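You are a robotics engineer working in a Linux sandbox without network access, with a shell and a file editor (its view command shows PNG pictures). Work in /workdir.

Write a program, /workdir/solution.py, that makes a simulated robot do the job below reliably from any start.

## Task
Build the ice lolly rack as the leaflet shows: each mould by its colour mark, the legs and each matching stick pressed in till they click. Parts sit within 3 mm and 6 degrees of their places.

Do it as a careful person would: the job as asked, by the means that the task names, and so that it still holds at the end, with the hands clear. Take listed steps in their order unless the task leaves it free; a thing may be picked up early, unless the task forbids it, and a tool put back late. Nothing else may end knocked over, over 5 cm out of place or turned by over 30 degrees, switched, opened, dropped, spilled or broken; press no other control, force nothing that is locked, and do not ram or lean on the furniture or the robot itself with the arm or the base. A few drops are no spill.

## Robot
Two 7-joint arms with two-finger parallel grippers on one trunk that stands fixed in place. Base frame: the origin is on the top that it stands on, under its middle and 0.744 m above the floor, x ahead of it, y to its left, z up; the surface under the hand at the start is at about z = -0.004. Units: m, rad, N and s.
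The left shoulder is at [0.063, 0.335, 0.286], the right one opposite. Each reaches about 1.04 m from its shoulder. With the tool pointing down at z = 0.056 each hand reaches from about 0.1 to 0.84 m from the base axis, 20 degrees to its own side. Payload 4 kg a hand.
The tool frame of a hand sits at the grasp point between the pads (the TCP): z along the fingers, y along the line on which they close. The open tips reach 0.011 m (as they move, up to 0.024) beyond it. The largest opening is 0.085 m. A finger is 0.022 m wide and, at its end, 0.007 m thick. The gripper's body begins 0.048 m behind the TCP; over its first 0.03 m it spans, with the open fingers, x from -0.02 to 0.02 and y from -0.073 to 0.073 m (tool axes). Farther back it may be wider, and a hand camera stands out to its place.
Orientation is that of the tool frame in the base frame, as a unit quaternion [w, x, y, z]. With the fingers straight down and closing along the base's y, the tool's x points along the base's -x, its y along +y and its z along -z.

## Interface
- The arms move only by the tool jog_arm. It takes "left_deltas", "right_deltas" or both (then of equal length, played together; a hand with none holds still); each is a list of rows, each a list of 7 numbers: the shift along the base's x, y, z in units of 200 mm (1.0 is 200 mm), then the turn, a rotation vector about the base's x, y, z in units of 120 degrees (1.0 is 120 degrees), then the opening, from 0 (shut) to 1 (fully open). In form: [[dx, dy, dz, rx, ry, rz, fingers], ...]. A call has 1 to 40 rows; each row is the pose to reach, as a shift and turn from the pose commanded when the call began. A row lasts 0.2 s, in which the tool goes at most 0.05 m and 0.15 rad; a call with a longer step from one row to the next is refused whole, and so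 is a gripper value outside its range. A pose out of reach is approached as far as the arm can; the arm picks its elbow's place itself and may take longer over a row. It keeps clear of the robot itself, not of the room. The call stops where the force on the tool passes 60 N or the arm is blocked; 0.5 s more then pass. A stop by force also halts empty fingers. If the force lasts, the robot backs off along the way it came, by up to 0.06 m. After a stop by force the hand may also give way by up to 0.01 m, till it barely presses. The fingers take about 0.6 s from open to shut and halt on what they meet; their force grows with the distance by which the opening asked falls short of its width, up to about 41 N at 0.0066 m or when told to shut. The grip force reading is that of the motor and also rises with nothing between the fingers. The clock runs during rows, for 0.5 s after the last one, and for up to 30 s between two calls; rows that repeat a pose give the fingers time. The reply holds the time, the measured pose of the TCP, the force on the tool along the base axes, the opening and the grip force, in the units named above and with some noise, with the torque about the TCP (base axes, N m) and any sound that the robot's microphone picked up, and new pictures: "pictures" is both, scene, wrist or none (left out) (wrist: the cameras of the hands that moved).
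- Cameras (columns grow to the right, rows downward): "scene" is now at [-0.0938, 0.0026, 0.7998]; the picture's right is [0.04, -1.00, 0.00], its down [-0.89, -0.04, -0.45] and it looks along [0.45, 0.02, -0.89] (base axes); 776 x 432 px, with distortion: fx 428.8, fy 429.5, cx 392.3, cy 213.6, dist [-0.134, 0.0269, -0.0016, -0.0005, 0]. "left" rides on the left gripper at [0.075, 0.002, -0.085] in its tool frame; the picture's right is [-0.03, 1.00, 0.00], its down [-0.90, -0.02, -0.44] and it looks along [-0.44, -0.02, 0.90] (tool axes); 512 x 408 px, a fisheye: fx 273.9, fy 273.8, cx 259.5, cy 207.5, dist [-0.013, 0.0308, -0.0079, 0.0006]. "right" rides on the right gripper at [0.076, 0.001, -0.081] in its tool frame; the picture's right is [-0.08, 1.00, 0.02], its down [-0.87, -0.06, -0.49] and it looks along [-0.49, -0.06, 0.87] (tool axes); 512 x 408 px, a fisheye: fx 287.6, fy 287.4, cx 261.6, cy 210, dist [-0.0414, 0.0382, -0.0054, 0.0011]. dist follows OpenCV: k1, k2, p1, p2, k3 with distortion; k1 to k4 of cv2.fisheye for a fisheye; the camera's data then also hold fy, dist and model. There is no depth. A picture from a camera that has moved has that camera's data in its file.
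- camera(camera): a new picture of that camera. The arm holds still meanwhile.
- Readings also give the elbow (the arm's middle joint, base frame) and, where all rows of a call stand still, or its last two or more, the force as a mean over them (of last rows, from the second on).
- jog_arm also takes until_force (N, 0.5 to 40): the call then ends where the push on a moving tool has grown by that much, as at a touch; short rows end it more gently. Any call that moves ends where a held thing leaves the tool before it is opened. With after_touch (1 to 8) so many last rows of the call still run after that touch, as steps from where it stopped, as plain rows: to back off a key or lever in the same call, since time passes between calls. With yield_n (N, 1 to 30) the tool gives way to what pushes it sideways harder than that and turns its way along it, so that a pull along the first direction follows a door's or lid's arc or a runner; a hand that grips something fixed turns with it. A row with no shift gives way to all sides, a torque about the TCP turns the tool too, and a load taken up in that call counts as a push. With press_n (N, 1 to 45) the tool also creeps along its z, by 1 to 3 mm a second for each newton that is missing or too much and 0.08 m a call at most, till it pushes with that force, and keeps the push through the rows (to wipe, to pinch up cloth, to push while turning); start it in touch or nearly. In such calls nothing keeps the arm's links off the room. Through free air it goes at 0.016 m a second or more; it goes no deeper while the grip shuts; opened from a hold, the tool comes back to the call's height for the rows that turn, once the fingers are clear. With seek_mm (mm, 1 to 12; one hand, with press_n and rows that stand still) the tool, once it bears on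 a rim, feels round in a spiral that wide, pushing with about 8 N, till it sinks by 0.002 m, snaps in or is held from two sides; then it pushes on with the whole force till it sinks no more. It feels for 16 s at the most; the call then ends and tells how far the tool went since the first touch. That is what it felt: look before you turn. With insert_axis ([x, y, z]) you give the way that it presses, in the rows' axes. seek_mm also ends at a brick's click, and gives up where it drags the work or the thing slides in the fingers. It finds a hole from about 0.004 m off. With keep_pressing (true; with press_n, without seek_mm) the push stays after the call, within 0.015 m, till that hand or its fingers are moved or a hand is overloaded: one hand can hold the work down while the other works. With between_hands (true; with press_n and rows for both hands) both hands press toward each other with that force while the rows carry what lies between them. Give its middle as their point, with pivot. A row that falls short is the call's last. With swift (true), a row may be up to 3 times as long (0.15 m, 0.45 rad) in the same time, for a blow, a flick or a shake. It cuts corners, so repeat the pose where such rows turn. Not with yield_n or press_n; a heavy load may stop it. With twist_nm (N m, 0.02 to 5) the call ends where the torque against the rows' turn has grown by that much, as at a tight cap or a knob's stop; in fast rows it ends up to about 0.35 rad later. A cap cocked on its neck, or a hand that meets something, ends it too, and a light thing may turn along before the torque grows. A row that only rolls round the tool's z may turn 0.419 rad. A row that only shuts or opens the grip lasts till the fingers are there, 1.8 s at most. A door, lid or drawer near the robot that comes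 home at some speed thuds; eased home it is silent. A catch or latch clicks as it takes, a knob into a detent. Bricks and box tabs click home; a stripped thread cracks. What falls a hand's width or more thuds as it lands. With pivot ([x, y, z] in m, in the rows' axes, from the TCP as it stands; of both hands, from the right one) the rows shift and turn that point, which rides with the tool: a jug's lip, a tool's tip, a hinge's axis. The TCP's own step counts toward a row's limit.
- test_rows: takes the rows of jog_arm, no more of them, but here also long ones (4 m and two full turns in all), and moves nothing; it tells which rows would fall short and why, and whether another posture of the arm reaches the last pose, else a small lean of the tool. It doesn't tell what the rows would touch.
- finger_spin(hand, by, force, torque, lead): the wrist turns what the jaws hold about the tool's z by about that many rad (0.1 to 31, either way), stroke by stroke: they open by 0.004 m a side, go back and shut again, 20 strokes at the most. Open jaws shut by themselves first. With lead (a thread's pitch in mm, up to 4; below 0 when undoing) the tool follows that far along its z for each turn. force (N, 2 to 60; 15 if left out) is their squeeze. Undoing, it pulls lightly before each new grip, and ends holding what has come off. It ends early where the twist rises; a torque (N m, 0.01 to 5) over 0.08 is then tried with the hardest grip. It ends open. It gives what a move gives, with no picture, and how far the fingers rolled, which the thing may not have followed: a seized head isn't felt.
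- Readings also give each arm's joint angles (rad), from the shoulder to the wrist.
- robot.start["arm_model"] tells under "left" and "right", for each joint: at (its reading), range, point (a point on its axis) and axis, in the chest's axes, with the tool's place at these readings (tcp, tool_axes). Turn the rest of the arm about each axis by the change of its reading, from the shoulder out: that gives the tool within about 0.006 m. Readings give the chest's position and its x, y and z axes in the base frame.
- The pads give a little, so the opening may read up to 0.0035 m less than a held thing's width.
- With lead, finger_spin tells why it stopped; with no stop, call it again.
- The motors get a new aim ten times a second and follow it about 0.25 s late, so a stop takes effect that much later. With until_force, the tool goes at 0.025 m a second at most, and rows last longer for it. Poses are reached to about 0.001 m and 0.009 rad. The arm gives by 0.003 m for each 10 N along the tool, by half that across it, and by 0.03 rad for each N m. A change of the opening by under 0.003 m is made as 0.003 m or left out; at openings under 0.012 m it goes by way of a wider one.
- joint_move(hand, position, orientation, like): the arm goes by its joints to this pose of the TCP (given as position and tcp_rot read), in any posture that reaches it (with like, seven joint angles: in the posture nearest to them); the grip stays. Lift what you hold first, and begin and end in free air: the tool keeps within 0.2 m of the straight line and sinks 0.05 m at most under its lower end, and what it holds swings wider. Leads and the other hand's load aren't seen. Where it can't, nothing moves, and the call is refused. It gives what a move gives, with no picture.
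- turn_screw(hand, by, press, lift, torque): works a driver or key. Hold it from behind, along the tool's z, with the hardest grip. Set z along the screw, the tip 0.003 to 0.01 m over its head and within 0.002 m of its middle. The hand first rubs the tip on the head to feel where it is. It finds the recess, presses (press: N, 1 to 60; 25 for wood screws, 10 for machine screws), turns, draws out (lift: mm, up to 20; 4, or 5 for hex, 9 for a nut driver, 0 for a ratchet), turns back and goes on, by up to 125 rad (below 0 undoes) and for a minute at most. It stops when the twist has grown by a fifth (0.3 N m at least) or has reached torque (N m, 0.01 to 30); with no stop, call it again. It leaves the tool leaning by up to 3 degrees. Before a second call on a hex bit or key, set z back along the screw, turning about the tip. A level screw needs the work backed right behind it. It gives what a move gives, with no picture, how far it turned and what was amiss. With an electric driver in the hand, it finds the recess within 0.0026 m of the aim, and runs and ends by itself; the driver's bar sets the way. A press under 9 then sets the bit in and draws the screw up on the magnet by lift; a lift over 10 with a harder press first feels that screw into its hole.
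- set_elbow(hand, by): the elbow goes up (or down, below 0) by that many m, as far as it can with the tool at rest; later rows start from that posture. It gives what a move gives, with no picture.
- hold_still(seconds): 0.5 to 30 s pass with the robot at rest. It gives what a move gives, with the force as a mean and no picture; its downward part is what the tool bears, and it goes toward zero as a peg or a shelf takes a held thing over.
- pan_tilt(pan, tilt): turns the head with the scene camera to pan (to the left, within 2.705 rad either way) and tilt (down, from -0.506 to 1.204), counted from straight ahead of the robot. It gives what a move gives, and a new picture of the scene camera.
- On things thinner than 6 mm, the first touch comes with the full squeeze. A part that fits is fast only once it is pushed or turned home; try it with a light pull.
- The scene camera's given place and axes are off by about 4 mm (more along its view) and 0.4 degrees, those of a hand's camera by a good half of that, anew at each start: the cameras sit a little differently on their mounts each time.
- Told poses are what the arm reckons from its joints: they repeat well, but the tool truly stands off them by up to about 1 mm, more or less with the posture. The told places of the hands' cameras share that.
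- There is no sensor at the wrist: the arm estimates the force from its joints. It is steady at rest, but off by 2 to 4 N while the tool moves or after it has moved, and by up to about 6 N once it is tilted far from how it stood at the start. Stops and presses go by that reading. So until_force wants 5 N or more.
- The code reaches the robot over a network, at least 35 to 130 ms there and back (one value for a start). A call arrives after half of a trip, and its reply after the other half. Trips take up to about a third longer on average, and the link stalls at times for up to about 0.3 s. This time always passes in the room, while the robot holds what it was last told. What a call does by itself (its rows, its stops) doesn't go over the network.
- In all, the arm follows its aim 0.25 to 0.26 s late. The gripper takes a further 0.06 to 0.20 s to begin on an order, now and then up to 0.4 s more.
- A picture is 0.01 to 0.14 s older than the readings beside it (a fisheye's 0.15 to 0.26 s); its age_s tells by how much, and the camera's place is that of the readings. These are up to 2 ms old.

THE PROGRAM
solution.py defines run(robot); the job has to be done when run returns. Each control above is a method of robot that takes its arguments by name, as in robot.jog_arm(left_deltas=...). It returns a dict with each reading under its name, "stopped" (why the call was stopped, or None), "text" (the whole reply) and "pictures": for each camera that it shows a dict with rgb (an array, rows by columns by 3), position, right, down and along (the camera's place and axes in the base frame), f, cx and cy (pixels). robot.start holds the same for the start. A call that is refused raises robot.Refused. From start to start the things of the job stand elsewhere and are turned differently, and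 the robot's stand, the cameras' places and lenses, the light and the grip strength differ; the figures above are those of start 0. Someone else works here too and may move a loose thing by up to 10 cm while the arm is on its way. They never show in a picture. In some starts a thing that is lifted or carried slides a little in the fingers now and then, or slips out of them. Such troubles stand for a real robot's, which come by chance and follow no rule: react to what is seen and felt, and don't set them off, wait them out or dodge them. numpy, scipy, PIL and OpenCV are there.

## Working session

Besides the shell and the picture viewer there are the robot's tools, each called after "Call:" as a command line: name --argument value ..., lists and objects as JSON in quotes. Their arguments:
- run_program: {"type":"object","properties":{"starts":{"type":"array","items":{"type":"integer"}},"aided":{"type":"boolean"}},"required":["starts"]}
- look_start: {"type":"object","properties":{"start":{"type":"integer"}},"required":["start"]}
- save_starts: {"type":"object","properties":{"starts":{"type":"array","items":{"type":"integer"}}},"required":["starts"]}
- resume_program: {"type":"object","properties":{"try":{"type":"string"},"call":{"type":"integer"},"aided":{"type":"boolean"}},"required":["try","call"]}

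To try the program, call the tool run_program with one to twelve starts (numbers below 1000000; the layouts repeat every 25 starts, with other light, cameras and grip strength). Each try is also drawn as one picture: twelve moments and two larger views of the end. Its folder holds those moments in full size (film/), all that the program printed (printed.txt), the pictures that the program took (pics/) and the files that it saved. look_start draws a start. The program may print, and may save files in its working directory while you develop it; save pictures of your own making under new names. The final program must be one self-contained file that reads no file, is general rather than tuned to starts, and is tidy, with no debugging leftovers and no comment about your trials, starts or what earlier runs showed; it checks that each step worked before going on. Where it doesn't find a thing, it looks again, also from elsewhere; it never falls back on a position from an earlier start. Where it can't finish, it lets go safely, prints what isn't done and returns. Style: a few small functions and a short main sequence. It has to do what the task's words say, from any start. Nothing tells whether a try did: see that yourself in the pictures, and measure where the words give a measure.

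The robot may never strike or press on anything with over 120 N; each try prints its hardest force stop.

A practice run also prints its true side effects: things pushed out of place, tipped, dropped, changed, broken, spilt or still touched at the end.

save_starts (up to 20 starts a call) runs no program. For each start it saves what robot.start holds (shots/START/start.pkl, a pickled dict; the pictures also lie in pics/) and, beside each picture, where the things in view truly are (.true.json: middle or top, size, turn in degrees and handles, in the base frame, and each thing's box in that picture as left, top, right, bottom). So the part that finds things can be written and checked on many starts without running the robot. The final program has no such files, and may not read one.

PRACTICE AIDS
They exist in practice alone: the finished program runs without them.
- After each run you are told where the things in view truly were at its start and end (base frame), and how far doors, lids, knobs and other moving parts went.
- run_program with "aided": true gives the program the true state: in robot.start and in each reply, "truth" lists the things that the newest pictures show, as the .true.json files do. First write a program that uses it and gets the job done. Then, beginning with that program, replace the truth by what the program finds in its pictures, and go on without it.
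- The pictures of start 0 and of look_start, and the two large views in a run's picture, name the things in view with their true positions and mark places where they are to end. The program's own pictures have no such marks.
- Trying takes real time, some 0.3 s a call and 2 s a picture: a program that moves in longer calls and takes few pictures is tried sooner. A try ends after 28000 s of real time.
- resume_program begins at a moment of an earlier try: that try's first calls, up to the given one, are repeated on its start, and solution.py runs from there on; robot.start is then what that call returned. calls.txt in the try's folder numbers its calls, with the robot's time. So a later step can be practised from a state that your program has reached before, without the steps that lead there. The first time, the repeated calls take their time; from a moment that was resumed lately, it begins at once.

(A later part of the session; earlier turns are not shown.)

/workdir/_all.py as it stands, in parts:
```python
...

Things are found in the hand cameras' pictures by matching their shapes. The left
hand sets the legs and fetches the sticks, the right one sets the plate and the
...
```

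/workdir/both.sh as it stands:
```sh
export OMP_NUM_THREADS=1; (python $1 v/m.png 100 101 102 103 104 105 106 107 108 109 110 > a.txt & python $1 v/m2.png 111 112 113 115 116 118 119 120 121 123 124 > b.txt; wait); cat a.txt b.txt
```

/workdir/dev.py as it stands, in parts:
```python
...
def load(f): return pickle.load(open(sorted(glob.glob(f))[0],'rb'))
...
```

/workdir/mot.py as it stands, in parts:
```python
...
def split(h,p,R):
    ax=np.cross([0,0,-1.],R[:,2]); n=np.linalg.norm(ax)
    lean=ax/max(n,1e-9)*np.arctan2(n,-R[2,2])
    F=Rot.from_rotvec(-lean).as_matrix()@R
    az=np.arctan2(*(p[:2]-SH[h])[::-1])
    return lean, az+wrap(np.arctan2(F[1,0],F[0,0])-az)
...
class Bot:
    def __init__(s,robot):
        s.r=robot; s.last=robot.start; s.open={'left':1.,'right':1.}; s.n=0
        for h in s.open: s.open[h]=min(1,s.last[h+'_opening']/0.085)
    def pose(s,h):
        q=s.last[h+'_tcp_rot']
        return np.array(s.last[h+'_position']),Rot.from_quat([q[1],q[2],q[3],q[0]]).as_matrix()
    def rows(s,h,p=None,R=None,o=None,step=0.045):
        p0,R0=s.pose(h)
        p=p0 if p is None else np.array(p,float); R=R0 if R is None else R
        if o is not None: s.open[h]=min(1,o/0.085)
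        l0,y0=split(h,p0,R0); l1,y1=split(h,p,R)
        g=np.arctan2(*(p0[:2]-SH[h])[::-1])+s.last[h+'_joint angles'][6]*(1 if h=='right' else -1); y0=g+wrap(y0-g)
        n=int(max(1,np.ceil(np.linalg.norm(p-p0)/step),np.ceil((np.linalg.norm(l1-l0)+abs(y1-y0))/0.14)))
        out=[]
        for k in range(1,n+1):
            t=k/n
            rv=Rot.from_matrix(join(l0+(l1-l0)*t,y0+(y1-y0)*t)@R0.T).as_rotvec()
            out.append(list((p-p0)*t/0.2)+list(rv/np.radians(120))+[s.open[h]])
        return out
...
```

```bash
cd /workdir && cat > p1_core.py <<'E'
"""Builds the ice lolly rack in the leaflet's order: legs, plate, moulds, sticks.

Things are found in the hand cameras' pictures by matching their shapes. A part that
stands is taken from above by the hand that suits it best. A part that lies is pinched
by the left hand, turned upright and passed to the right one.
"""
from dataclasses import dataclass, field
from functools import cached_property, lru_cache
from itertools import product

import cv2
import numpy as np
from numpy.linalg import inv, norm
from scipy.spatial import ConvexHull
from scipy.spatial.transform import Rotation

MM = 0.001
HUES = {"teal": 178, "blue": 223, "purple": 273, "pink": 342,
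        "red": 2, "orange": 23, "yellow": 46, "green": 112}
HOLES = {colour: (52 * (k % 4) - 78, 36 if k < 4 else -36) for k, colour in enumerate(HUES)}
SOCKETS = (-114, 114)


class Failed(Exception):
    """A step did not work."""


# ---------------------------------------------------------------- poses

def pose(at=(0, 0, 0), turn=(0, 0, 0)):
    frame = np.eye(4)
    frame[:3, :3] = cv2.Rodrigues(np.array(turn, float))[0]
    frame[:3, 3] = at
    return frame


def level(at, yaw):
    return pose(at, (0, 0, yaw))


def downward(at, yaw):
    """A tool that points down, with its camera toward the yaw."""
    return level(at, yaw) @ pose(turn=(np.pi, 0, 0))


def raised(frame, by):
    return pose((0, 0, by)) @ frame


def moved_to(frame, at):
    return pose(at - frame[:3, 3]) @ frame


def apply(frame, points):
    return np.asarray(points, float) @ frame[:3, :3].T + frame[:3, 3]


def unit(vectors):
    return vectors / (norm(vectors, axis=-1, keepdims=True) + 1e-12)


def wrap(angle, period=2 * np.pi):
    return (angle + period / 2) % period - period / 2


def bearing(vector):
    return np.arctan2(vector[1], vector[0])


def tilt_of(frame):
    return np.arccos(np.clip(frame[2, 2], -1, 1))


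def change(start, end):
    """The shift and the turn that lead from one pose to the other."""
    return end[:3, 3] - start[:3, 3], Rotation.from_matrix(end[:3, :3] @ start[:3, :3].T).as_rotvec()


def apart(one, other):
    return norm(one[:3, 3] - other[:3, 3])


def around(at, reach):
    return [(middle - reach, middle + reach) for middle in at[:2]]


# ---------------------------------------------------------------- shapes, given in mm

def ring(length, width, z, at=(0, 0), radius=0):
    """Corners of a level, rounded rectangle, counter-clockwise."""
    corners = []
    for quarter, (sx, sy) in enumerate(((1, 1), (-1, 1), (-1, -1), (1, -1))):
        for angle in (quarter + np.linspace(0, 1, 4 if radius else 1)) * np.pi / 2:
            corners.append((at[0] + sx * (length / 2 - radius) + radius * np.cos(angle),
                            at[1] + sy * (width / 2 - radius) + radius * np.sin(angle), z))
    return np.array(corners)


def oval(length, width, *heights):
    """Corners of a level, squarish ellipse at each of the heights."""
    angles = np.linspace(0, 2 * np.pi, 20, endpoint=False)
    circle = np.column_stack([np.cos(angles), np.sin(angles)])
    corners = circle / norm(circle, 3, axis=1, keepdims=True) * (length / 2, width / 2)
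    return np.array([(x, y, z) for z in heights for x, y in corners])


def box(length, width, bottom, top, at=(0, 0)):
    return np.vstack([ring(length, width, z, at) for z in (bottom, top)])


def edge_samples(start, end, face, other_face, outward):
    """Rows of: a point on the edge, its direction, the two faces' normals, the way out."""
    count = int(np.ceil(norm(end - start) / (3 * MM)))
    direction = unit(end - start)
    return [(start + (end - start) * (k + 0.5) / count, direction, face, other_face, outward) for k in range(count)]


class Solid:
    """A convex body."""

    def __init__(self, corners):
        self.hull = ConvexHull(corners)
        planes = np.unique(self.hull.equations.round(6), axis=0)
        self.normals, self.offsets = planes[:, :3], planes[:, 3:]

    def distance(self, points):
        return (self.normals @ points.T + self.offsets).max(0)

    def hit(self, eye, rays, grown=0.0):
        """How far each ray goes till it enters the body; inf if it misses."""
        slope = self.normals @ rays.T + 1e-12
        reach = (grown - self.offsets - self.normals @ eye[:, None]) / slope
        enter = np.where(slope < 0, reach, 0).max(0)
        return np.where(enter < np.where(slope > 0, reach, np.inf).min(0), enter, np.inf)

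    def edges(self):
        hull, rows = self.hull, []
        for face, neighbours in enumerate(hull.neighbors):
            for corner, other in enumerate(neighbours):
                a, b = hull.equations[[face, other], :3]
                if face < other and a @ b < 0.999:
                    rows += edge_samples(*hull.points[np.delete(hull.simplices[face], corner)], a, b, unit(a + b))
        return rows


class Shape:
    """Convex bodies, and the rims of bright level faces (holes run clockwise)."""

    def __init__(self, scale, bodies=(), rims=()):
        self.solids = [Solid(corners * scale * MM) for corners in bodies]
        up = np.array([0, 0, 1.0])
        groups = [[row for rim in rims for a, b in zip(rim, np.roll(rim, -1, 0))
                   for row in edge_samples(a * scale * MM, b * scale * MM, up, -up, unit(np.cross(b - a, up)))]]
        groups += [solid.edges() for solid in self.solids]
        self.samples = np.array(sum(groups, []))
        self.owner = np.repeat(np.arange(len(groups)) - 1, [len(group) for group in groups])
        self.radius = norm(self.samples[:, 0], axis=1).max()

    @cached_property
    def points(self):
        return np.vstack([self.samples[::3, 0]] + [solid.hull.points for solid in self.solids])

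    def distance(self, points):
        return np.min([solid.distance(points) for solid in self.solids], axis=0)

    def gap(self, other, frame):
        """The distance to another shape at that pose in this one's frame; below 0 if they overlap."""
        return min(self.distance(apply(frame, other.points)).min(), other.distance(apply(inv(frame), self.points)).min())

    def outline(self, eye):
        """Points, directions and ways out of the outline seen from the eye."""
        sight = self.samples[:, 0] - eye
        grazing = (self.samples[:, 2] * sight).sum(1) * (self.samples[:, 3] * sight).sum(1) < 0
        samples, owner, sight = self.samples[grazing], self.owner[grazing], sight[grazing]
        limit = np.where(owner < 0, norm(sight, axis=1) - MM, 1e3)
        free = np.ones(len(samples), bool)
        for k, solid in enumerate(self.solids):
            free &= (owner == k) | (solid.hit(eye, unit(sight)) > limit)
        return samples[free, 0], samples[free, 1], samples[free, 4]


def tip_reach(opening):
    """How far the finger tips reach beyond the TCP at an opening."""
    return np.sqrt(0.05715 ** 2 - (opening / 2 - 0.005) ** 2) - 0.0325


@lru_cache(maxsize=None)
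def gripper_in_mm(opening):
    half, tip = opening / 2, tip_reach(opening * MM) / MM
    finger = [(22, half, half + 7, tip - 37, tip), (18, half + 7, half + 14, tip - 40, tip - 5),
              (40, half + 1, half + 32, tip - 60, tip - 38), (40, 10, 62 + half / 6, -95, tip - 55)]
    fingers = [box(length, outer - inner, back, front, (0, side * (inner + outer) / 2))
               for length, inner, outer, back, front in finger for side in (1, -1)]
    palm, camera = box(72, 88, -140, -63), box(34, 32, -118, -80, (86, 0))
    return Shape(1, fingers + [palm, camera, box(125, 92, -185, -140, (17, 0)), oval(100, 100, -350, -185)])


def gripper(opening):
    return gripper_in_mm(round(opening / MM))
E
cat > p2_search.py <<'E'
# ---------------------------------------------------------------- pictures

def sample(image, pixels):
    return cv2.remap(image, pixels.astype(np.float32), None, cv2.INTER_LINEAR)


def make_channel(rgb, name):
    """A picture of how much each pixel looks like what the name says."""
    if name == "white":
        return rgb.min(2)
    if name == "dark":
        return -rgb.max(2)
    if name == "relief":
        light = np.log(rgb.min(2) + 0.15)
        return np.clip(4 * (cv2.GaussianBlur(light, (0, 0), 0.8) - cv2.GaussianBlur(light, (0, 0), 4)), -0.5, 0.5)
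    hue, saturation, value = cv2.split(cv2.cvtColor(cv2.GaussianBlur(rgb, (0, 0), 0.7), cv2.COLOR_RGB2HSV))
    purity = saturation * value / (value + 0.1)
    if name == "plain":
        return -np.maximum(np.tanh(np.hypot(*np.gradient(np.log(value + 0.15))) / 0.05), purity > 0.3)
    off = np.abs(wrap(hue - HUES[name], 360))
    rival = np.min([np.abs(wrap(hue - HUES[other], 360)) for other in HUES if other != name], axis=0)
    return purity * np.clip((rival - off) / 8 + 0.75, 0, 1) * np.clip((35 - off) / 10, 0, 1)


class View:
    """A fisheye picture, its camera's pose and how far each ray is free of known things."""

    COARSE = 4

    def __init__(self, picture, tool, opening):
        self.tool, self.opening, self.channels = tool, opening, {}
        axes = Rotation.from_matrix(np.column_stack([picture[way] for way in ("right", "down", "along")]))
        self.frame = self.told = pose(picture["position"], axes.as_rotvec())
        self.focal = np.array([picture["f"], picture["fy"]])
        self.centre = np.array([picture["cx"], picture["cy"]])
        self.lens = np.append(np.asarray(picture["dist"])[3::-1], 1)
        rgb = picture["rgb"].astype(np.float32)
        lit = rgb[::4, ::4].reshape(-1, 3)
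        lit = lit[lit.mean(1) >= np.median(lit.mean(1))] + 1e-3
        self.rgb = (rgb / np.median(lit / lit.mean(1, keepdims=True), axis=0) / np.median(lit)).astype(np.float32)
        rows, columns = np.mgrid[:rgb.shape[0]:self.COARSE, :rgb.shape[1]:self.COARSE]
        self.rays = self.directions(np.dstack([columns, rows]) + (self.COARSE - 1) / 2)
        self.hide_behind([])

    def channel(self, name):
        if name not in self.channels:
            self.channels[name] = make_channel(self.rgb, name).astype(np.float32)
        return self.channels[name]

    def directions(self, pixels):
        flat = (pixels - self.centre) / self.focal
        angle = radius = norm(flat, axis=-1, keepdims=True)
        for _ in range(6):
            angle = radius / np.polyval(self.lens, angle ** 2)
        return np.concatenate([unit(flat) * np.sin(angle), np.cos(angle)], -1)

    def project(self, points):
        local = (points - self.frame[:3, 3]) @ self.frame[:3, :3]
        radius = np.hypot(local[..., :1], local[..., 1:2]) + 1e-12
        angle = np.arctan2(radius, local[..., 2:])
        return self.centre + self.focal * local[..., :2] * (angle * np.polyval(self.lens, angle ** 2) / radius)

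    def hide_behind(self, bodies):
        self.free = np.where(self.rays[..., 2] > 0.55, 10, 0).astype(np.float32)
        self.free[[0, -1]] = self.free[:, [0, -1]] = 0
        for shape, frame in bodies:
            local = inv(frame) @ self.frame
            eye, rays = local[:3, 3], self.rays @ local[:3, :3].T
            near = eye @ eye - (rays @ eye) ** 2 < (shape.radius + 5 * MM) ** 2
            for solid in shape.solids:
                self.free[near] = np.minimum(self.free[near], solid.hit(eye, rays[near], 3 * MM))

    def sees(self, points, pixels):
        column, row = np.moveaxis(np.clip(pixels / self.COARSE, 0, np.array(self.free.shape[::-1]) - 1), -1, 0)
        return norm(points - self.frame[:3, 3], axis=-1) < self.free[row.astype(int), column.astype(int)]


# ---------------------------------------------------------------- matching shapes

@dataclass
class Match:
    """A pose, and how many of the outline's points in sight lie on an edge, per view."""

    frame: np.ndarray
    found: float = 0
    seen: float = 0

    @property
    def support(self):
        return self.found / (self.seen + 10)


def match_edges(shape, frame, view, channel, reach):
    """For each outline point in sight: its place, its pull on the picture, the gap to the nearest edge."""
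    points, along, out = shape.outline(apply(inv(frame), view.frame[:3, 3]))
    points = apply(frame, points)
    pixels = view.project(points)
    seen = view.sees(points, pixels)
    if not seen.any():
        return np.zeros((0, 3)), np.zeros((0, 3)), np.zeros(0)
    points, pixels = points[seen], pixels[seen]
    slopes = (view.project(points[:, None] + 1e-5 * np.eye(3)) - pixels[:, None]) / 1e-5
    along, out = (np.einsum("ni,nij->nj", way[seen] @ frame[:3, :3].T, slopes) for way in (along, out))
    normal = unit(along[:, ::-1] * (1, -1))
    normal *= np.where((normal * out).sum(1) < 0, -1, 1)[:, None]
    steps = np.arange(-reach - 3, reach + 3.1, 0.5)
    profile = sample(view.channel(channel), pixels[:, None] + steps[:, None] * normal[:, None])
    fall = cv2.GaussianBlur(profile[:, :-2] - profile[:, 2:], (5, 1), 1.0)
    inside, outside = profile[:, :-12], profile[:, 12:]
    valid = inside - outside > (np.maximum(0.12, outside / 2) if channel in HUES else 0.06)
    score = fall[:, 5:-5] * valid * np.exp(-(steps[6:-6] / reach) ** 2)
    best, each = score.argmax(1) + 5, np.arange(len(points))
    before, peak, after = (fall[each, best + k] for k in (-1, 0, 1))
    gap = steps[best + 1] + np.clip(0.25 * (after - before) / np.maximum(2 * peak - before - after, 1e-6), -1, 1)
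    return points, np.einsum("nij,nj->ni", slopes, normal), np.where(score.max(1) > 0.01, gap, 1e3)


def fit(shape, frame, views, channel, slack, reaches=(8, 6, 4, 3, 2, 2), axes=np.eye(3)):
    """Moves a shape onto its edges in the views.

    slack: how far it may shift along the axes, turn about them, and grow.
    """
    slack, moved = np.append(slack, 0.3), np.zeros(8)
    for reach in reaches:
        points, pull, gap = map(np.concatenate, zip(*(match_edges(shape, frame, v, channel, reach) for v in views)))
        if len(gap) < 10:
            return Match(frame)
        arm = points - frame[:3, 3]
        slopes = np.column_stack([pull @ axes, np.cross(arm, pull) @ axes, (arm * pull).sum(1), np.ones(len(gap))])
        slopes, step = slopes * slack, np.zeros(8)
        for width in (1.5 * reach, reach, 0.75 * reach):
            weighted = slopes.T * np.clip(1 - ((gap - slopes @ step) / width) ** 2, 0, 1) ** 2 / reach
            step = np.linalg.solve(weighted @ slopes + np.eye(8), weighted @ gap - moved)
        moved[:7] += step[:7]
        shift, turn, (growth, _) = np.split(step * slack, (3, 6))
        frame = moved_to(pose(turn=axes @ turn) @ frame @ np.diag([1 + growth] * 3 + [1]), frame[:3, 3] + axes @ shift)
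    on_edge = np.abs(gap - slopes @ step) < np.maximum(1.2, 0.8 * MM * norm(pull, axis=1))
    return Match(frame, on_edge.sum() / len(views), len(gap) / len(views))


class Evidence:
    """What the views show of a channel on a grid over an area, layer by layer."""

    def __init__(self, views, channel, area, step, border):
        self.views, self.channel, self.step, self.layers = views, channel, step, {}
        self.border = int(border / step) + 2
        self.xs, self.ys = (np.arange(low - self.border * step, high + (self.border + 1) * step, step)
                            for low, high in area)

    def layer(self, number):
        if number not in self.layers:
            points = np.stack(np.broadcast_arrays(self.xs[:, None], self.ys, self.step * number), -1)
            total, count = 0, 0.5
            for view in self.views:
                pixels = view.project(points)
                seen = view.sees(points, pixels)
                total, count = total + seen * sample(view.channel(self.channel), pixels), count + seen
            self.layers[number] = (total / count).astype(np.float32)
        return self.layers[number]

    def mean_at(self, points):
        """The mean over the points, for each shift of them to a place in the area."""
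        rows, columns = len(self.xs) - 2 * self.border, len(self.ys) - 2 * self.border
        total = np.zeros((rows, columns), np.float32)
        for row, column, layer in np.rint(points / self.step + (self.border, self.border, 0)).astype(int):
            total += self.layer(layer)[row:row + rows, column:column + columns]
        return total / len(points)

    def peaks(self, inside, outside, rest, yaws, count=3):
        """The shifts and turns of a resting shape at which its inside stands out most, with their scores."""
        best = turns = -1.0
        for yaw in yaws:
            frame = level((0, 0, 0), yaw) @ rest
            score = self.mean_at(apply(frame, inside)) - self.mean_at(apply(frame, outside))
            best, turns = np.maximum(score, best), np.where(score > best, yaw, turns)
        for _ in range(count):
            row, column = np.unravel_index(best.argmax(), best.shape)
            at = self.xs[row + self.border], self.ys[column + self.border], 0
            yield best[row, column], level(at, turns[row, column]) @ rest
            cv2.circle(best, (int(column), int(row)), int(0.02 / self.step), -1, -1)


def recognise(thing, views, area, table):
    """The best match of a thing in the area."""
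    radius = norm(thing.probes[1], axis=1).max()
    evidence = Evidence(views, thing.cue, area, thing.step, radius)
    yaws = np.arange(-thing.period / 2, thing.period / 2, 2 * thing.step / radius)
    guesses = [guess for rest in thing.rests for guess in evidence.peaks(*thing.probes, raised(rest, table), yaws)]
    slack = (0.01, 0.01, 0.003, thing.tilt, thing.tilt, 0.2, 0)
    matches = [(score, fit(thing.look, frame, views, thing.channel, slack))
               for score, frame in sorted(guesses, key=lambda guess: -guess[0])[:thing.guesses]]
    return max(matches, key=lambda pair: pair[0] * pair[1].support)[1]
E
cat > p3_things.py <<'E'
# ---------------------------------------------------------------- the things of the set

@dataclass(eq=False)
class Thing:
    """Something on the table: its outline, its bulk, the ways it may rest, and where it is."""

    name: str
    look: Shape
    bulk: Shape
    rests: list
    channel: str = "white"      # in which its outline shows
    cue: str = "relief"         # in which it is searched for
    step: float = 2 * MM        # of the search
    period: float = np.pi       # of its turns about the vertical
    tilt: float = 0.0           # how far it may lean from a rest
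    guesses: int = 4
    enough: float = 0.3         # the support from which it counts as found
    probes: list = None         # points where the cue is high, and low
    frame: np.ndarray = None

    def __post_init__(self):
        if self.probes is None:
            samples = self.look.samples[np.linspace(0, len(self.look.samples) - 1, 80).astype(int)]
            self.probes = [samples[:, 0] + by * samples[:, 4] for by in (-2 * MM, 1.5 * self.step)]

    @property
    def corners(self):
        return apply(self.frame, self.bulk.points)


@dataclass(eq=False)
class Part(Thing):
    """A thing that is to be built in."""

    anchor: Thing = None        # what it goes onto
    seat: np.ndarray = None     # its place in the anchor's frame
    entry: float = 0.0          # how far over its seat it is clear of the rack
    tips: float = 0.0           # the finger tips' height on it when it is held from above
    width: float = 0.0          # between the pads then
    pinches: tuple = ()         # places along it where it can be pinched when it lies
    passing: tuple = (0, 0)     # the range of those that leaves room for the other hand
    turns: tuple = (0, np.pi)   # the ways round in which it fits
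    clicks: bool = False
    tried: list = field(default_factory=list)

    @property
    def place(self):
        return self.anchor.frame @ self.seat

    @property
    def stands(self):
        return tilt_of(self.frame) < 0.6


def make_leaflet():
    slope = pose(turn=(0, -np.pi / 3, 0))
    board = ring(297, 420, 0, (148.5, 0))
    wedge = np.vstack([board, apply(inv(slope), ring(150, 420, 0, (75, 0)))])
    return Thing("leaflet", Shape(1, rims=[board]), Shape(1, [wedge]), [slope], step=4 * MM, period=1.0)


def make_base(scale):
    sockets = [(x, 0) for x in SOCKETS]
    rims = [ring(18, 104, 0, at) for at in sockets] + [ring(6.6, 92, 0, at)[::-1] for at in sockets]
    bodies = [box(18, 104, -14, 0, at) for at in sockets] + [box(256, 132, -20, -14)]
    return Thing("base", Shape(scale, rims=rims), Shape(scale, bodies), [pose((0, 0, 20 * scale * MM))], enough=0.4)


def make_stand(scale):
    """The bridge that holds the sticks: plain, but for its rim and its eight slots."""
    mm = scale * MM
    slots = list(product((-90, -30, 30, 90), (-39, 39), [0]))
    plain = list(product((-114, -60, 0, 60, 114), range(-64, 65, 16), [0]))
    rim = list(product(range(-110, 111, 20), (-72, 72), [0])) + list(product((-122, 122), range(-60, 61, 20), [0]))
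    bridge = [box(244, 144, -5, 0)] + [box(5, 144, -62, 0, (x, 0)) for x in (-119.5, 119.5)]
    return Thing("stick stand", Shape(scale, rims=[ring(6, 16, 0, at)[::-1] for at in slots]), Shape(scale, bridge),
                 [pose((0, 0, 69 * mm))], cue="plain", guesses=1, enough=0.15,
                 probes=[np.array(plain) * mm, np.array(5 * slots + rim) * mm])


def make_leg(scale, base, socket):
    mm = scale * MM
    tops = [ring(length, 6, z, (x, 0)) for length, z, x in
            ((7, 0, -41.5), (12, 12, -30), (44, 0, 0), (12, 12, 30), (7, 0, 41.5))]
    bodies = [box(90, 6, -87, 0)] + [box(16, 6, 0, 12, (x, 0)) for x in (-30, 30)]
    return Part("leg", Shape(scale, rims=tops), Shape(scale, bodies), [pose((0, 0, z * mm)) for z in (88, 92)],
                enough=0.45, anchor=base, seat=level((socket * mm, 0, 73 * mm), np.pi / 2), entry=14 * mm,
                tips=-22 * MM, width=6 * mm, clicks=True)


def make_plate(scale, base):
    """It goes on with the teal row at the back, as on the leaflet."""
    mm = scale * MM
    holes = [ring(27, 49, 0, at, 9) for at in HOLES.values()]
    marks = [ring(32, 8, 0, (x, np.sign(y) * 68)) for x, y in HOLES.values()]
    slots = [ring(7, 17, 0, at) for at in product(SOCKETS, (-30, 30))]
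    return Part("plate", Shape(scale, rims=[rim[::-1] for rim in holes + marks + slots]),
                Shape(scale, [box(252, 148, -4, 0), box(40, 6, 0, 22)]), [pose((0, 0, z * mm)) for z in (8, 16, 24)],
                step=3 * MM, tilt=0.1, enough=0.45, anchor=base, turns=(0,),
                seat=level((0, 0, 77 * mm), 0 if base.frame[0, 1] > 0 else np.pi),
                entry=12 * mm, tips=3.5 * MM, width=6 * mm)


def make_mould(scale, plate, colour):
    mm = scale * MM
    taper = np.vstack([oval(48, 26, -21), oval(37, 18, -100)])
    shape = Shape(scale, [oval(48, 26, -18, 0), oval(54, 32, -21, -18), taper])
    rests = [pose((0, 0, 103 * mm)), pose((0, 0, 20 * mm), (1.48, 0, 0)), pose((0, 0, 31 * mm), (0, 1.47, 0))]
    return Part(colour + " mould", shape, shape, rests, colour, colour, 5 * MM, 2 * np.pi, 0.003, enough=0.22,
                anchor=plate, seat=level(np.append(HOLES[colour], 21) * mm, np.pi / 2), entry=79 * mm,
                tips=-14 * mm, width=26 * mm, pinches=np.array([-70, -55, -85, -40, -5]) * mm, passing=(-0.1, -0.045))


def make_stick(scale, plate, colour):
    mm = scale * MM
    shape = Shape(scale, [oval(22, 10.4, 3, 43), oval(56, 32, 0, 3), oval(43, 22, -5, 0), box(14, 3, -64, -5)])
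    rests = [pose((0, 0, z * mm), (tilt, 0, 0)) for z, tilt in ((75, 0), (18, 1.34), (18, 1.85))]
    return Part(colour + " stick", shape, shape, rests, colour, colour, 5 * MM, 2 * np.pi, 0.03, enough=0.22,
                anchor=plate, seat=level(np.append(HOLES[colour], 21) * mm, np.pi / 2), entry=65 * mm,
                tips=11 * mm, width=10.4 * mm, clicks=True, passing=(-62 * mm, -25 * mm),
                pinches=np.array([-38, -30, -46, -54, -60, 20, 30, 38, -20, -66, 45, -70, 0]) * mm)
E
cat > p4_hand.py <<'E'
# ---------------------------------------------------------------- the arms

OPEN = 0.085
HIGH = 0.30             # the TCP's height when it passes over everything
WRIST = 0.31            # behind the TCP
REACH = (0.25, 0.72)    # of the wrist from the shoulder


class Hand:
    """One arm: its readings, its moves, its camera and what it holds."""

    def __init__(self, robot, name):
        self.robot, self.name, self.reply = robot, name, robot.start
        self.side = 1 if name == "left" else -1
        self.shoulder = np.add(robot.start["chest position"], robot.start["arm_model"][name]["point"][1])
        self.aim, self.grip = self.tool, OPEN
        self.camera_error = np.zeros(3)
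        self.part = self.hold = None

    @property
    def tool(self):
        quaternion = np.roll(self.reply[self.name + "_tcp_rot"], -1)
        return pose(self.reply[self.name + "_position"], Rotation.from_quat(quaternion).as_rotvec())

    @property
    def opening(self):
        return self.reply[self.name + "_opening"]

    @property
    def clicked(self):
        return any(sound in str(self.reply.get("heard")) for sound in ("snap", "click"))

    def wrist(self, tool):
        return apply(tool, (0, 0, -WRIST)) - self.shoulder

    def posture(self, tool):
        """The tool's lean from the vertical, and its twist from the camera facing away from the shoulder."""
        axis = np.array([tool[1, 2], -tool[0, 2], 0])
        lean = unit(axis) * np.arctan2(norm(axis), -tool[2, 2])
        return lean, wrap(bearing((pose(turn=-lean) @ tool)[:, 0]) - bearing(tool[:3, 3] - self.shoulder))

    def strain(self, tool, rise=0.0):
        """How awkward a pose is for the arm; inf if it, or the way up from it, is out of reach."""
        if norm(self.wrist(tool)) < REACH[0] or norm(self.wrist(raised(tool, rise))) > REACH[1]:
            return np.inf
        twist = abs(self.posture(tool)[1])
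        return 0.1 * twist + max(0, twist - 2.2) * (1 if self.name == "left" else 4)

    def play(self, frames, **options):
        """Plays one row for each pose; tells whether the last one was reached."""
        changes = [change(self.aim, frame) for frame in frames]
        rows = [np.hstack([shift / 0.2, turn / np.radians(120), self.grip / OPEN]).tolist() for shift, turn in changes]
        self.reply = self.robot.jog_arm(**{self.name + "_deltas": rows}, **options)
        shift, turn = change(self.tool, frames[-1])
        reached = not self.reply["stopped"] and norm(shift) < 2.5 * MM and norm(turn) < 0.03
        self.aim = frames[-1] if reached else self.tool
        if self.part:
            self.part.frame = self.tool @ self.hold
            if self.opening < 1.5 * MM:
                part, self.part = self.part, None
                raise Failed(f"the {part.name} slipped out of the fingers")
        return reached

    def follow(self, goals, stride=0.045, **options):
        """Goes straight from goal to goal; tells whether it got to the end."""
        frames = []
        for start, goal in zip([self.aim] + goals, goals):
            shift, turn = change(start, goal)
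            count = int(max(norm(shift) / stride, norm(turn) / 0.14)) + 1
            frames += [moved_to(pose(turn=turn * share) @ start, start[:3, 3] + shift * share)
                       for share in np.arange(1, count + 1) / count]
        return all(self.play(frames[k:k + 22] + frames[k:k + 22][-1:], **options) for k in range(0, len(frames), 22))

    def go(self, *goals):
        """Moves through free air."""
        if self.follow(list(goals)):
            return
        if self.reply["stopped"] or apart(self.tool, goals[-1]) > 0.02 or not self.follow([goals[-1]]):
            raise Failed(f"the {self.name} arm did not get where it should")

    def feel(self, goal, force=8):
        """Moves slowly till the goal or a touch; gives the distance that is left."""
        self.follow([goal], 5 * MM, until_force=force)
        return apart(self.tool, goal)

    def overhead(self, tool, height):
        """The pose at that height, or as high as the arm reaches there."""
        wrist = self.wrist(tool)
        headroom = np.sqrt(max(0, REACH[1] ** 2 - wrist[:2] @ wrist[:2])) - wrist[2]
        return raised(tool, min(height - tool[2, 3], headroom))

    def rise(self):
        if self.aim[2, 3] < HIGH - 0.01:
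            self.go(self.overhead(self.aim, HIGH))

    def travel(self, goal, height=HIGH):
        """Up, across and down; it bends round the arm's own column and unwinds the wrist."""
        start, end = self.aim[:3, 3] - self.shoulder, goal[:3, 3] - self.shoulder
        (lean, twist), (end_lean, end_twist) = self.posture(self.aim), self.posture(goal)
        joint = -self.side * self.reply[self.name + "_joint angles"][6]
        yaw, end_yaw = bearing(start) + joint + wrap(twist - joint), bearing(end) + end_twist
        length = norm((end - start)[:2])
        count = int(max(length / 0.036, (norm(end_lean - lean) + abs(end_yaw - yaw)) / 0.135)) + 1
        path = []
        for share in np.linspace(0, 1, count + 1):
            at = (start + (end - start) * share)[:2]
            berth = min(0.3, norm(start[:2]) + share * length / 2, norm(end[:2]) + (1 - share) * length / 2)
            at = np.append(self.shoulder[:2] + unit(at) * max(norm(at), berth), 0)
            frame = pose(at, lean + (end_lean - lean) * share) @ downward((0, 0, 0), yaw + (end_yaw - yaw) * share)
            path.append(self.overhead(frame, np.interp(share, (0, 1), np.maximum(height, (self.aim[2, 3], goal[2, 3])))))
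        self.go(*path, goal)

    def set_grip(self, opening):
        self.grip = min(opening, OPEN)
        self.play([self.aim] * 3)

    def press(self, force, **options):
        self.play([self.aim] * 10, press_n=force, insert_axis=[0, 0, -1], **options)

    def release(self):
        self.part = None
        self.set_grip(self.opening + 7 * MM)
        self.go(self.overhead(self.aim, self.aim[2, 3] + 0.06))

    def look(self):
        self.play([self.aim], pictures="wrist")
        return self.corrected(View(self.reply["pictures"][self.name], self.tool, self.opening))

    def corrected(self, view):
        view.frame = pose(-view.tool[:3, :3] @ self.camera_error) @ view.told
        return view

    def calibrate(self, views):
        """Finds how the camera sits on its bracket from where it sees the open fingers' pads."""
        pads = Shape(1, rims=[ring(25, 37, z, (0, -9.7), 4) for z in (-42.6, 42.6)])
        for view in views:
            view.frame = inv(view.tool) @ view.told
            view.hide_behind([])
        match = fit(pads, pose(turn=(np.pi / 2, 0, 0)), views, "dark", (0.004, 0.004, 0.004, 0, 0, 0, 0),
                    (14, 10, 8, 6, 4, 3, 2, 2))
        self.camera_error = match.frame[:3, 3]
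        for view in views:
            self.corrected(view)
E
cat > ds.py <<'E'
from dev import *
def pics(s,h): return [load(f) for f in sorted(glob.glob(f'/workdir/runs/00[678]_start{s}/p0*_{h}.pkl'))]
class Fake: start=pickle.load(open('/workdir/shots/0/start.pkl','rb'))
def views(s,h):
    Ps=pics(s,h); vs=[View(P,tool(P),.085) for P in Ps]
    for v,P in zip(vs,Ps): v.truth=P['truth']
    Hand(Fake,h).calibrate(vs); return vs
def truths(vs):
    T={}
    for v in vs:
        for t in v.truth or []: T[t['name'],round(t['centre'][1],2) if 'leg' in t['name'] else 0]=t
    return list(T.values())
def scale_of(T): return [t for t in T if 'plate' in t['name']][0]['size'][0]/0.252
def floor_of(T): return np.min([t['foot_top_z'][0] for t in T if 'leg' in t['name']])-0.005
def yaw_of(F): return bearing(F[:,0])
E
cat > t12.py <<'E'
from ds import *
A=[];ims=[]
for s in map(int,sys.argv[2:]):
    R=views(s,'right'); L=views(s,'left'); TR=truths(R+L); sc=scale_of(TR); z0=floor_of(TR)
    for v in R+L: v.hide_behind([(gripper(.085),v.tool)])
    b=make_base(sc); m=recognise(b,[R[1],R[2],L[2],R[-2],R[-1]],((.15,.5),(-.4,.3)),z0); b.frame=m.frame
    g=fit(b.look,b.frame,R+L,'white',(.01,.01,.01,0,0,.1,.05),(3,2,2))
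    p=make_plate(sc,b); t=[t for t in TR if 'plate' in t['name']][0]; mp=recognise(p,R[1:],around(t['centre'],.03),z0); ep=(apply(mp.frame,[0,0,.009*sc])-t['centre'])*1000
    gp=fit(p.look,mp.frame,R,'white',(.01,.01,.01,.1,.1,.1,.05),(3,2,2))
    l=make_leg(sc,b,0); t=[t for t in TR if 'leg' in t['name']][0]; ml=recognise(l,L[1:],around(t['centre'],.01),z0); el=(apply(ml.frame,[0,0,-.0375*sc])-t['centre'])*1000
    A.append([m.support,(g.frame[2,3]-z0)/sc*1000,norm(g.frame[:3,0])*100,norm(gp.frame[:3,0])*100,mp.support,*ep,ml.support,*el])
print(np.mean(A,0).round(2)); print(np.std(A,0).round(2))
E
sh both.sh t12.py
```

```text
[  0.    20.   100.   100.     0.   -30.   -30.   -11.24   0.   -10.   -10.    -3.96]
[0.   0.   0.   0.   0.   0.   0.   2.13 0.   0.   0.   0.38]Traceback (most recent call last):
  File "/workdir/t12.py", line 8, in <module>
    p=make_plate(sc,b); t=[t for t in TR if 'plate' in t['name']][0]; mp=recognise(p,R[1:],around(t['centre'],.03),z0); ep=(apply(mp.frame,[0,0,.009*sc])-t['centre'])*1000
                                                                         ~~~~~~~~~^^^^^^^^^^^^^^^^^^^^^^^^^^^^^^^^^^^^
  File "/workdir/_all.py", line 389, in recognise
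    guesses = [guess for rest in thing.rests for guess in evidence.peaks(*thing.probes, raised(rest, table), yaws)]
                                                          ~~~~~~~~~~~~~~^^^^^^^^^^^^^^^^^^^^^^^^^^^^^^^^^^^^^^^^^^
  File "/workdir/_all.py", line 375, in peaks
    score = self.mean_at(apply(frame, inside)) - self.mean_at(apply(frame, outside))
            ~~~~~~~~~~~~^^^^^^^^^^^^^^^^^^^^^^
  File "/workdir/_all.py", line 367, in mean_at
    total += self.layer(layer)[row:row + rows, column:column + columns]
ValueError: operands could not be broadcast together with shapes (21,22) (21,0) (21,22) 
```

```bash
cd /workdir && ls && wc -l p[0-9]_*.py
```

```text
__pycache__
_all.py
a.txt
b.txt
body.py
both.sh
colstat.py
dev.py
ds.py
fix_ba.pkl
geo.py
montage.py
mot.py
p1_core.py
p2_search.py
p3_things.py
p4_hand.py
pics
runs
shapes0.py
shots
show.py
solution.py
start0
t1.py
t10.py
t11.py
t12.py
t2.py
t3.py
t4.py
t5.py
t6.py
t7.py
t8.py
t9.py
truth.py
v
xp.py
  199 p1_core.py
  192 p2_search.py
  121 p3_things.py
  143 p4_hand.py
  655 total
```

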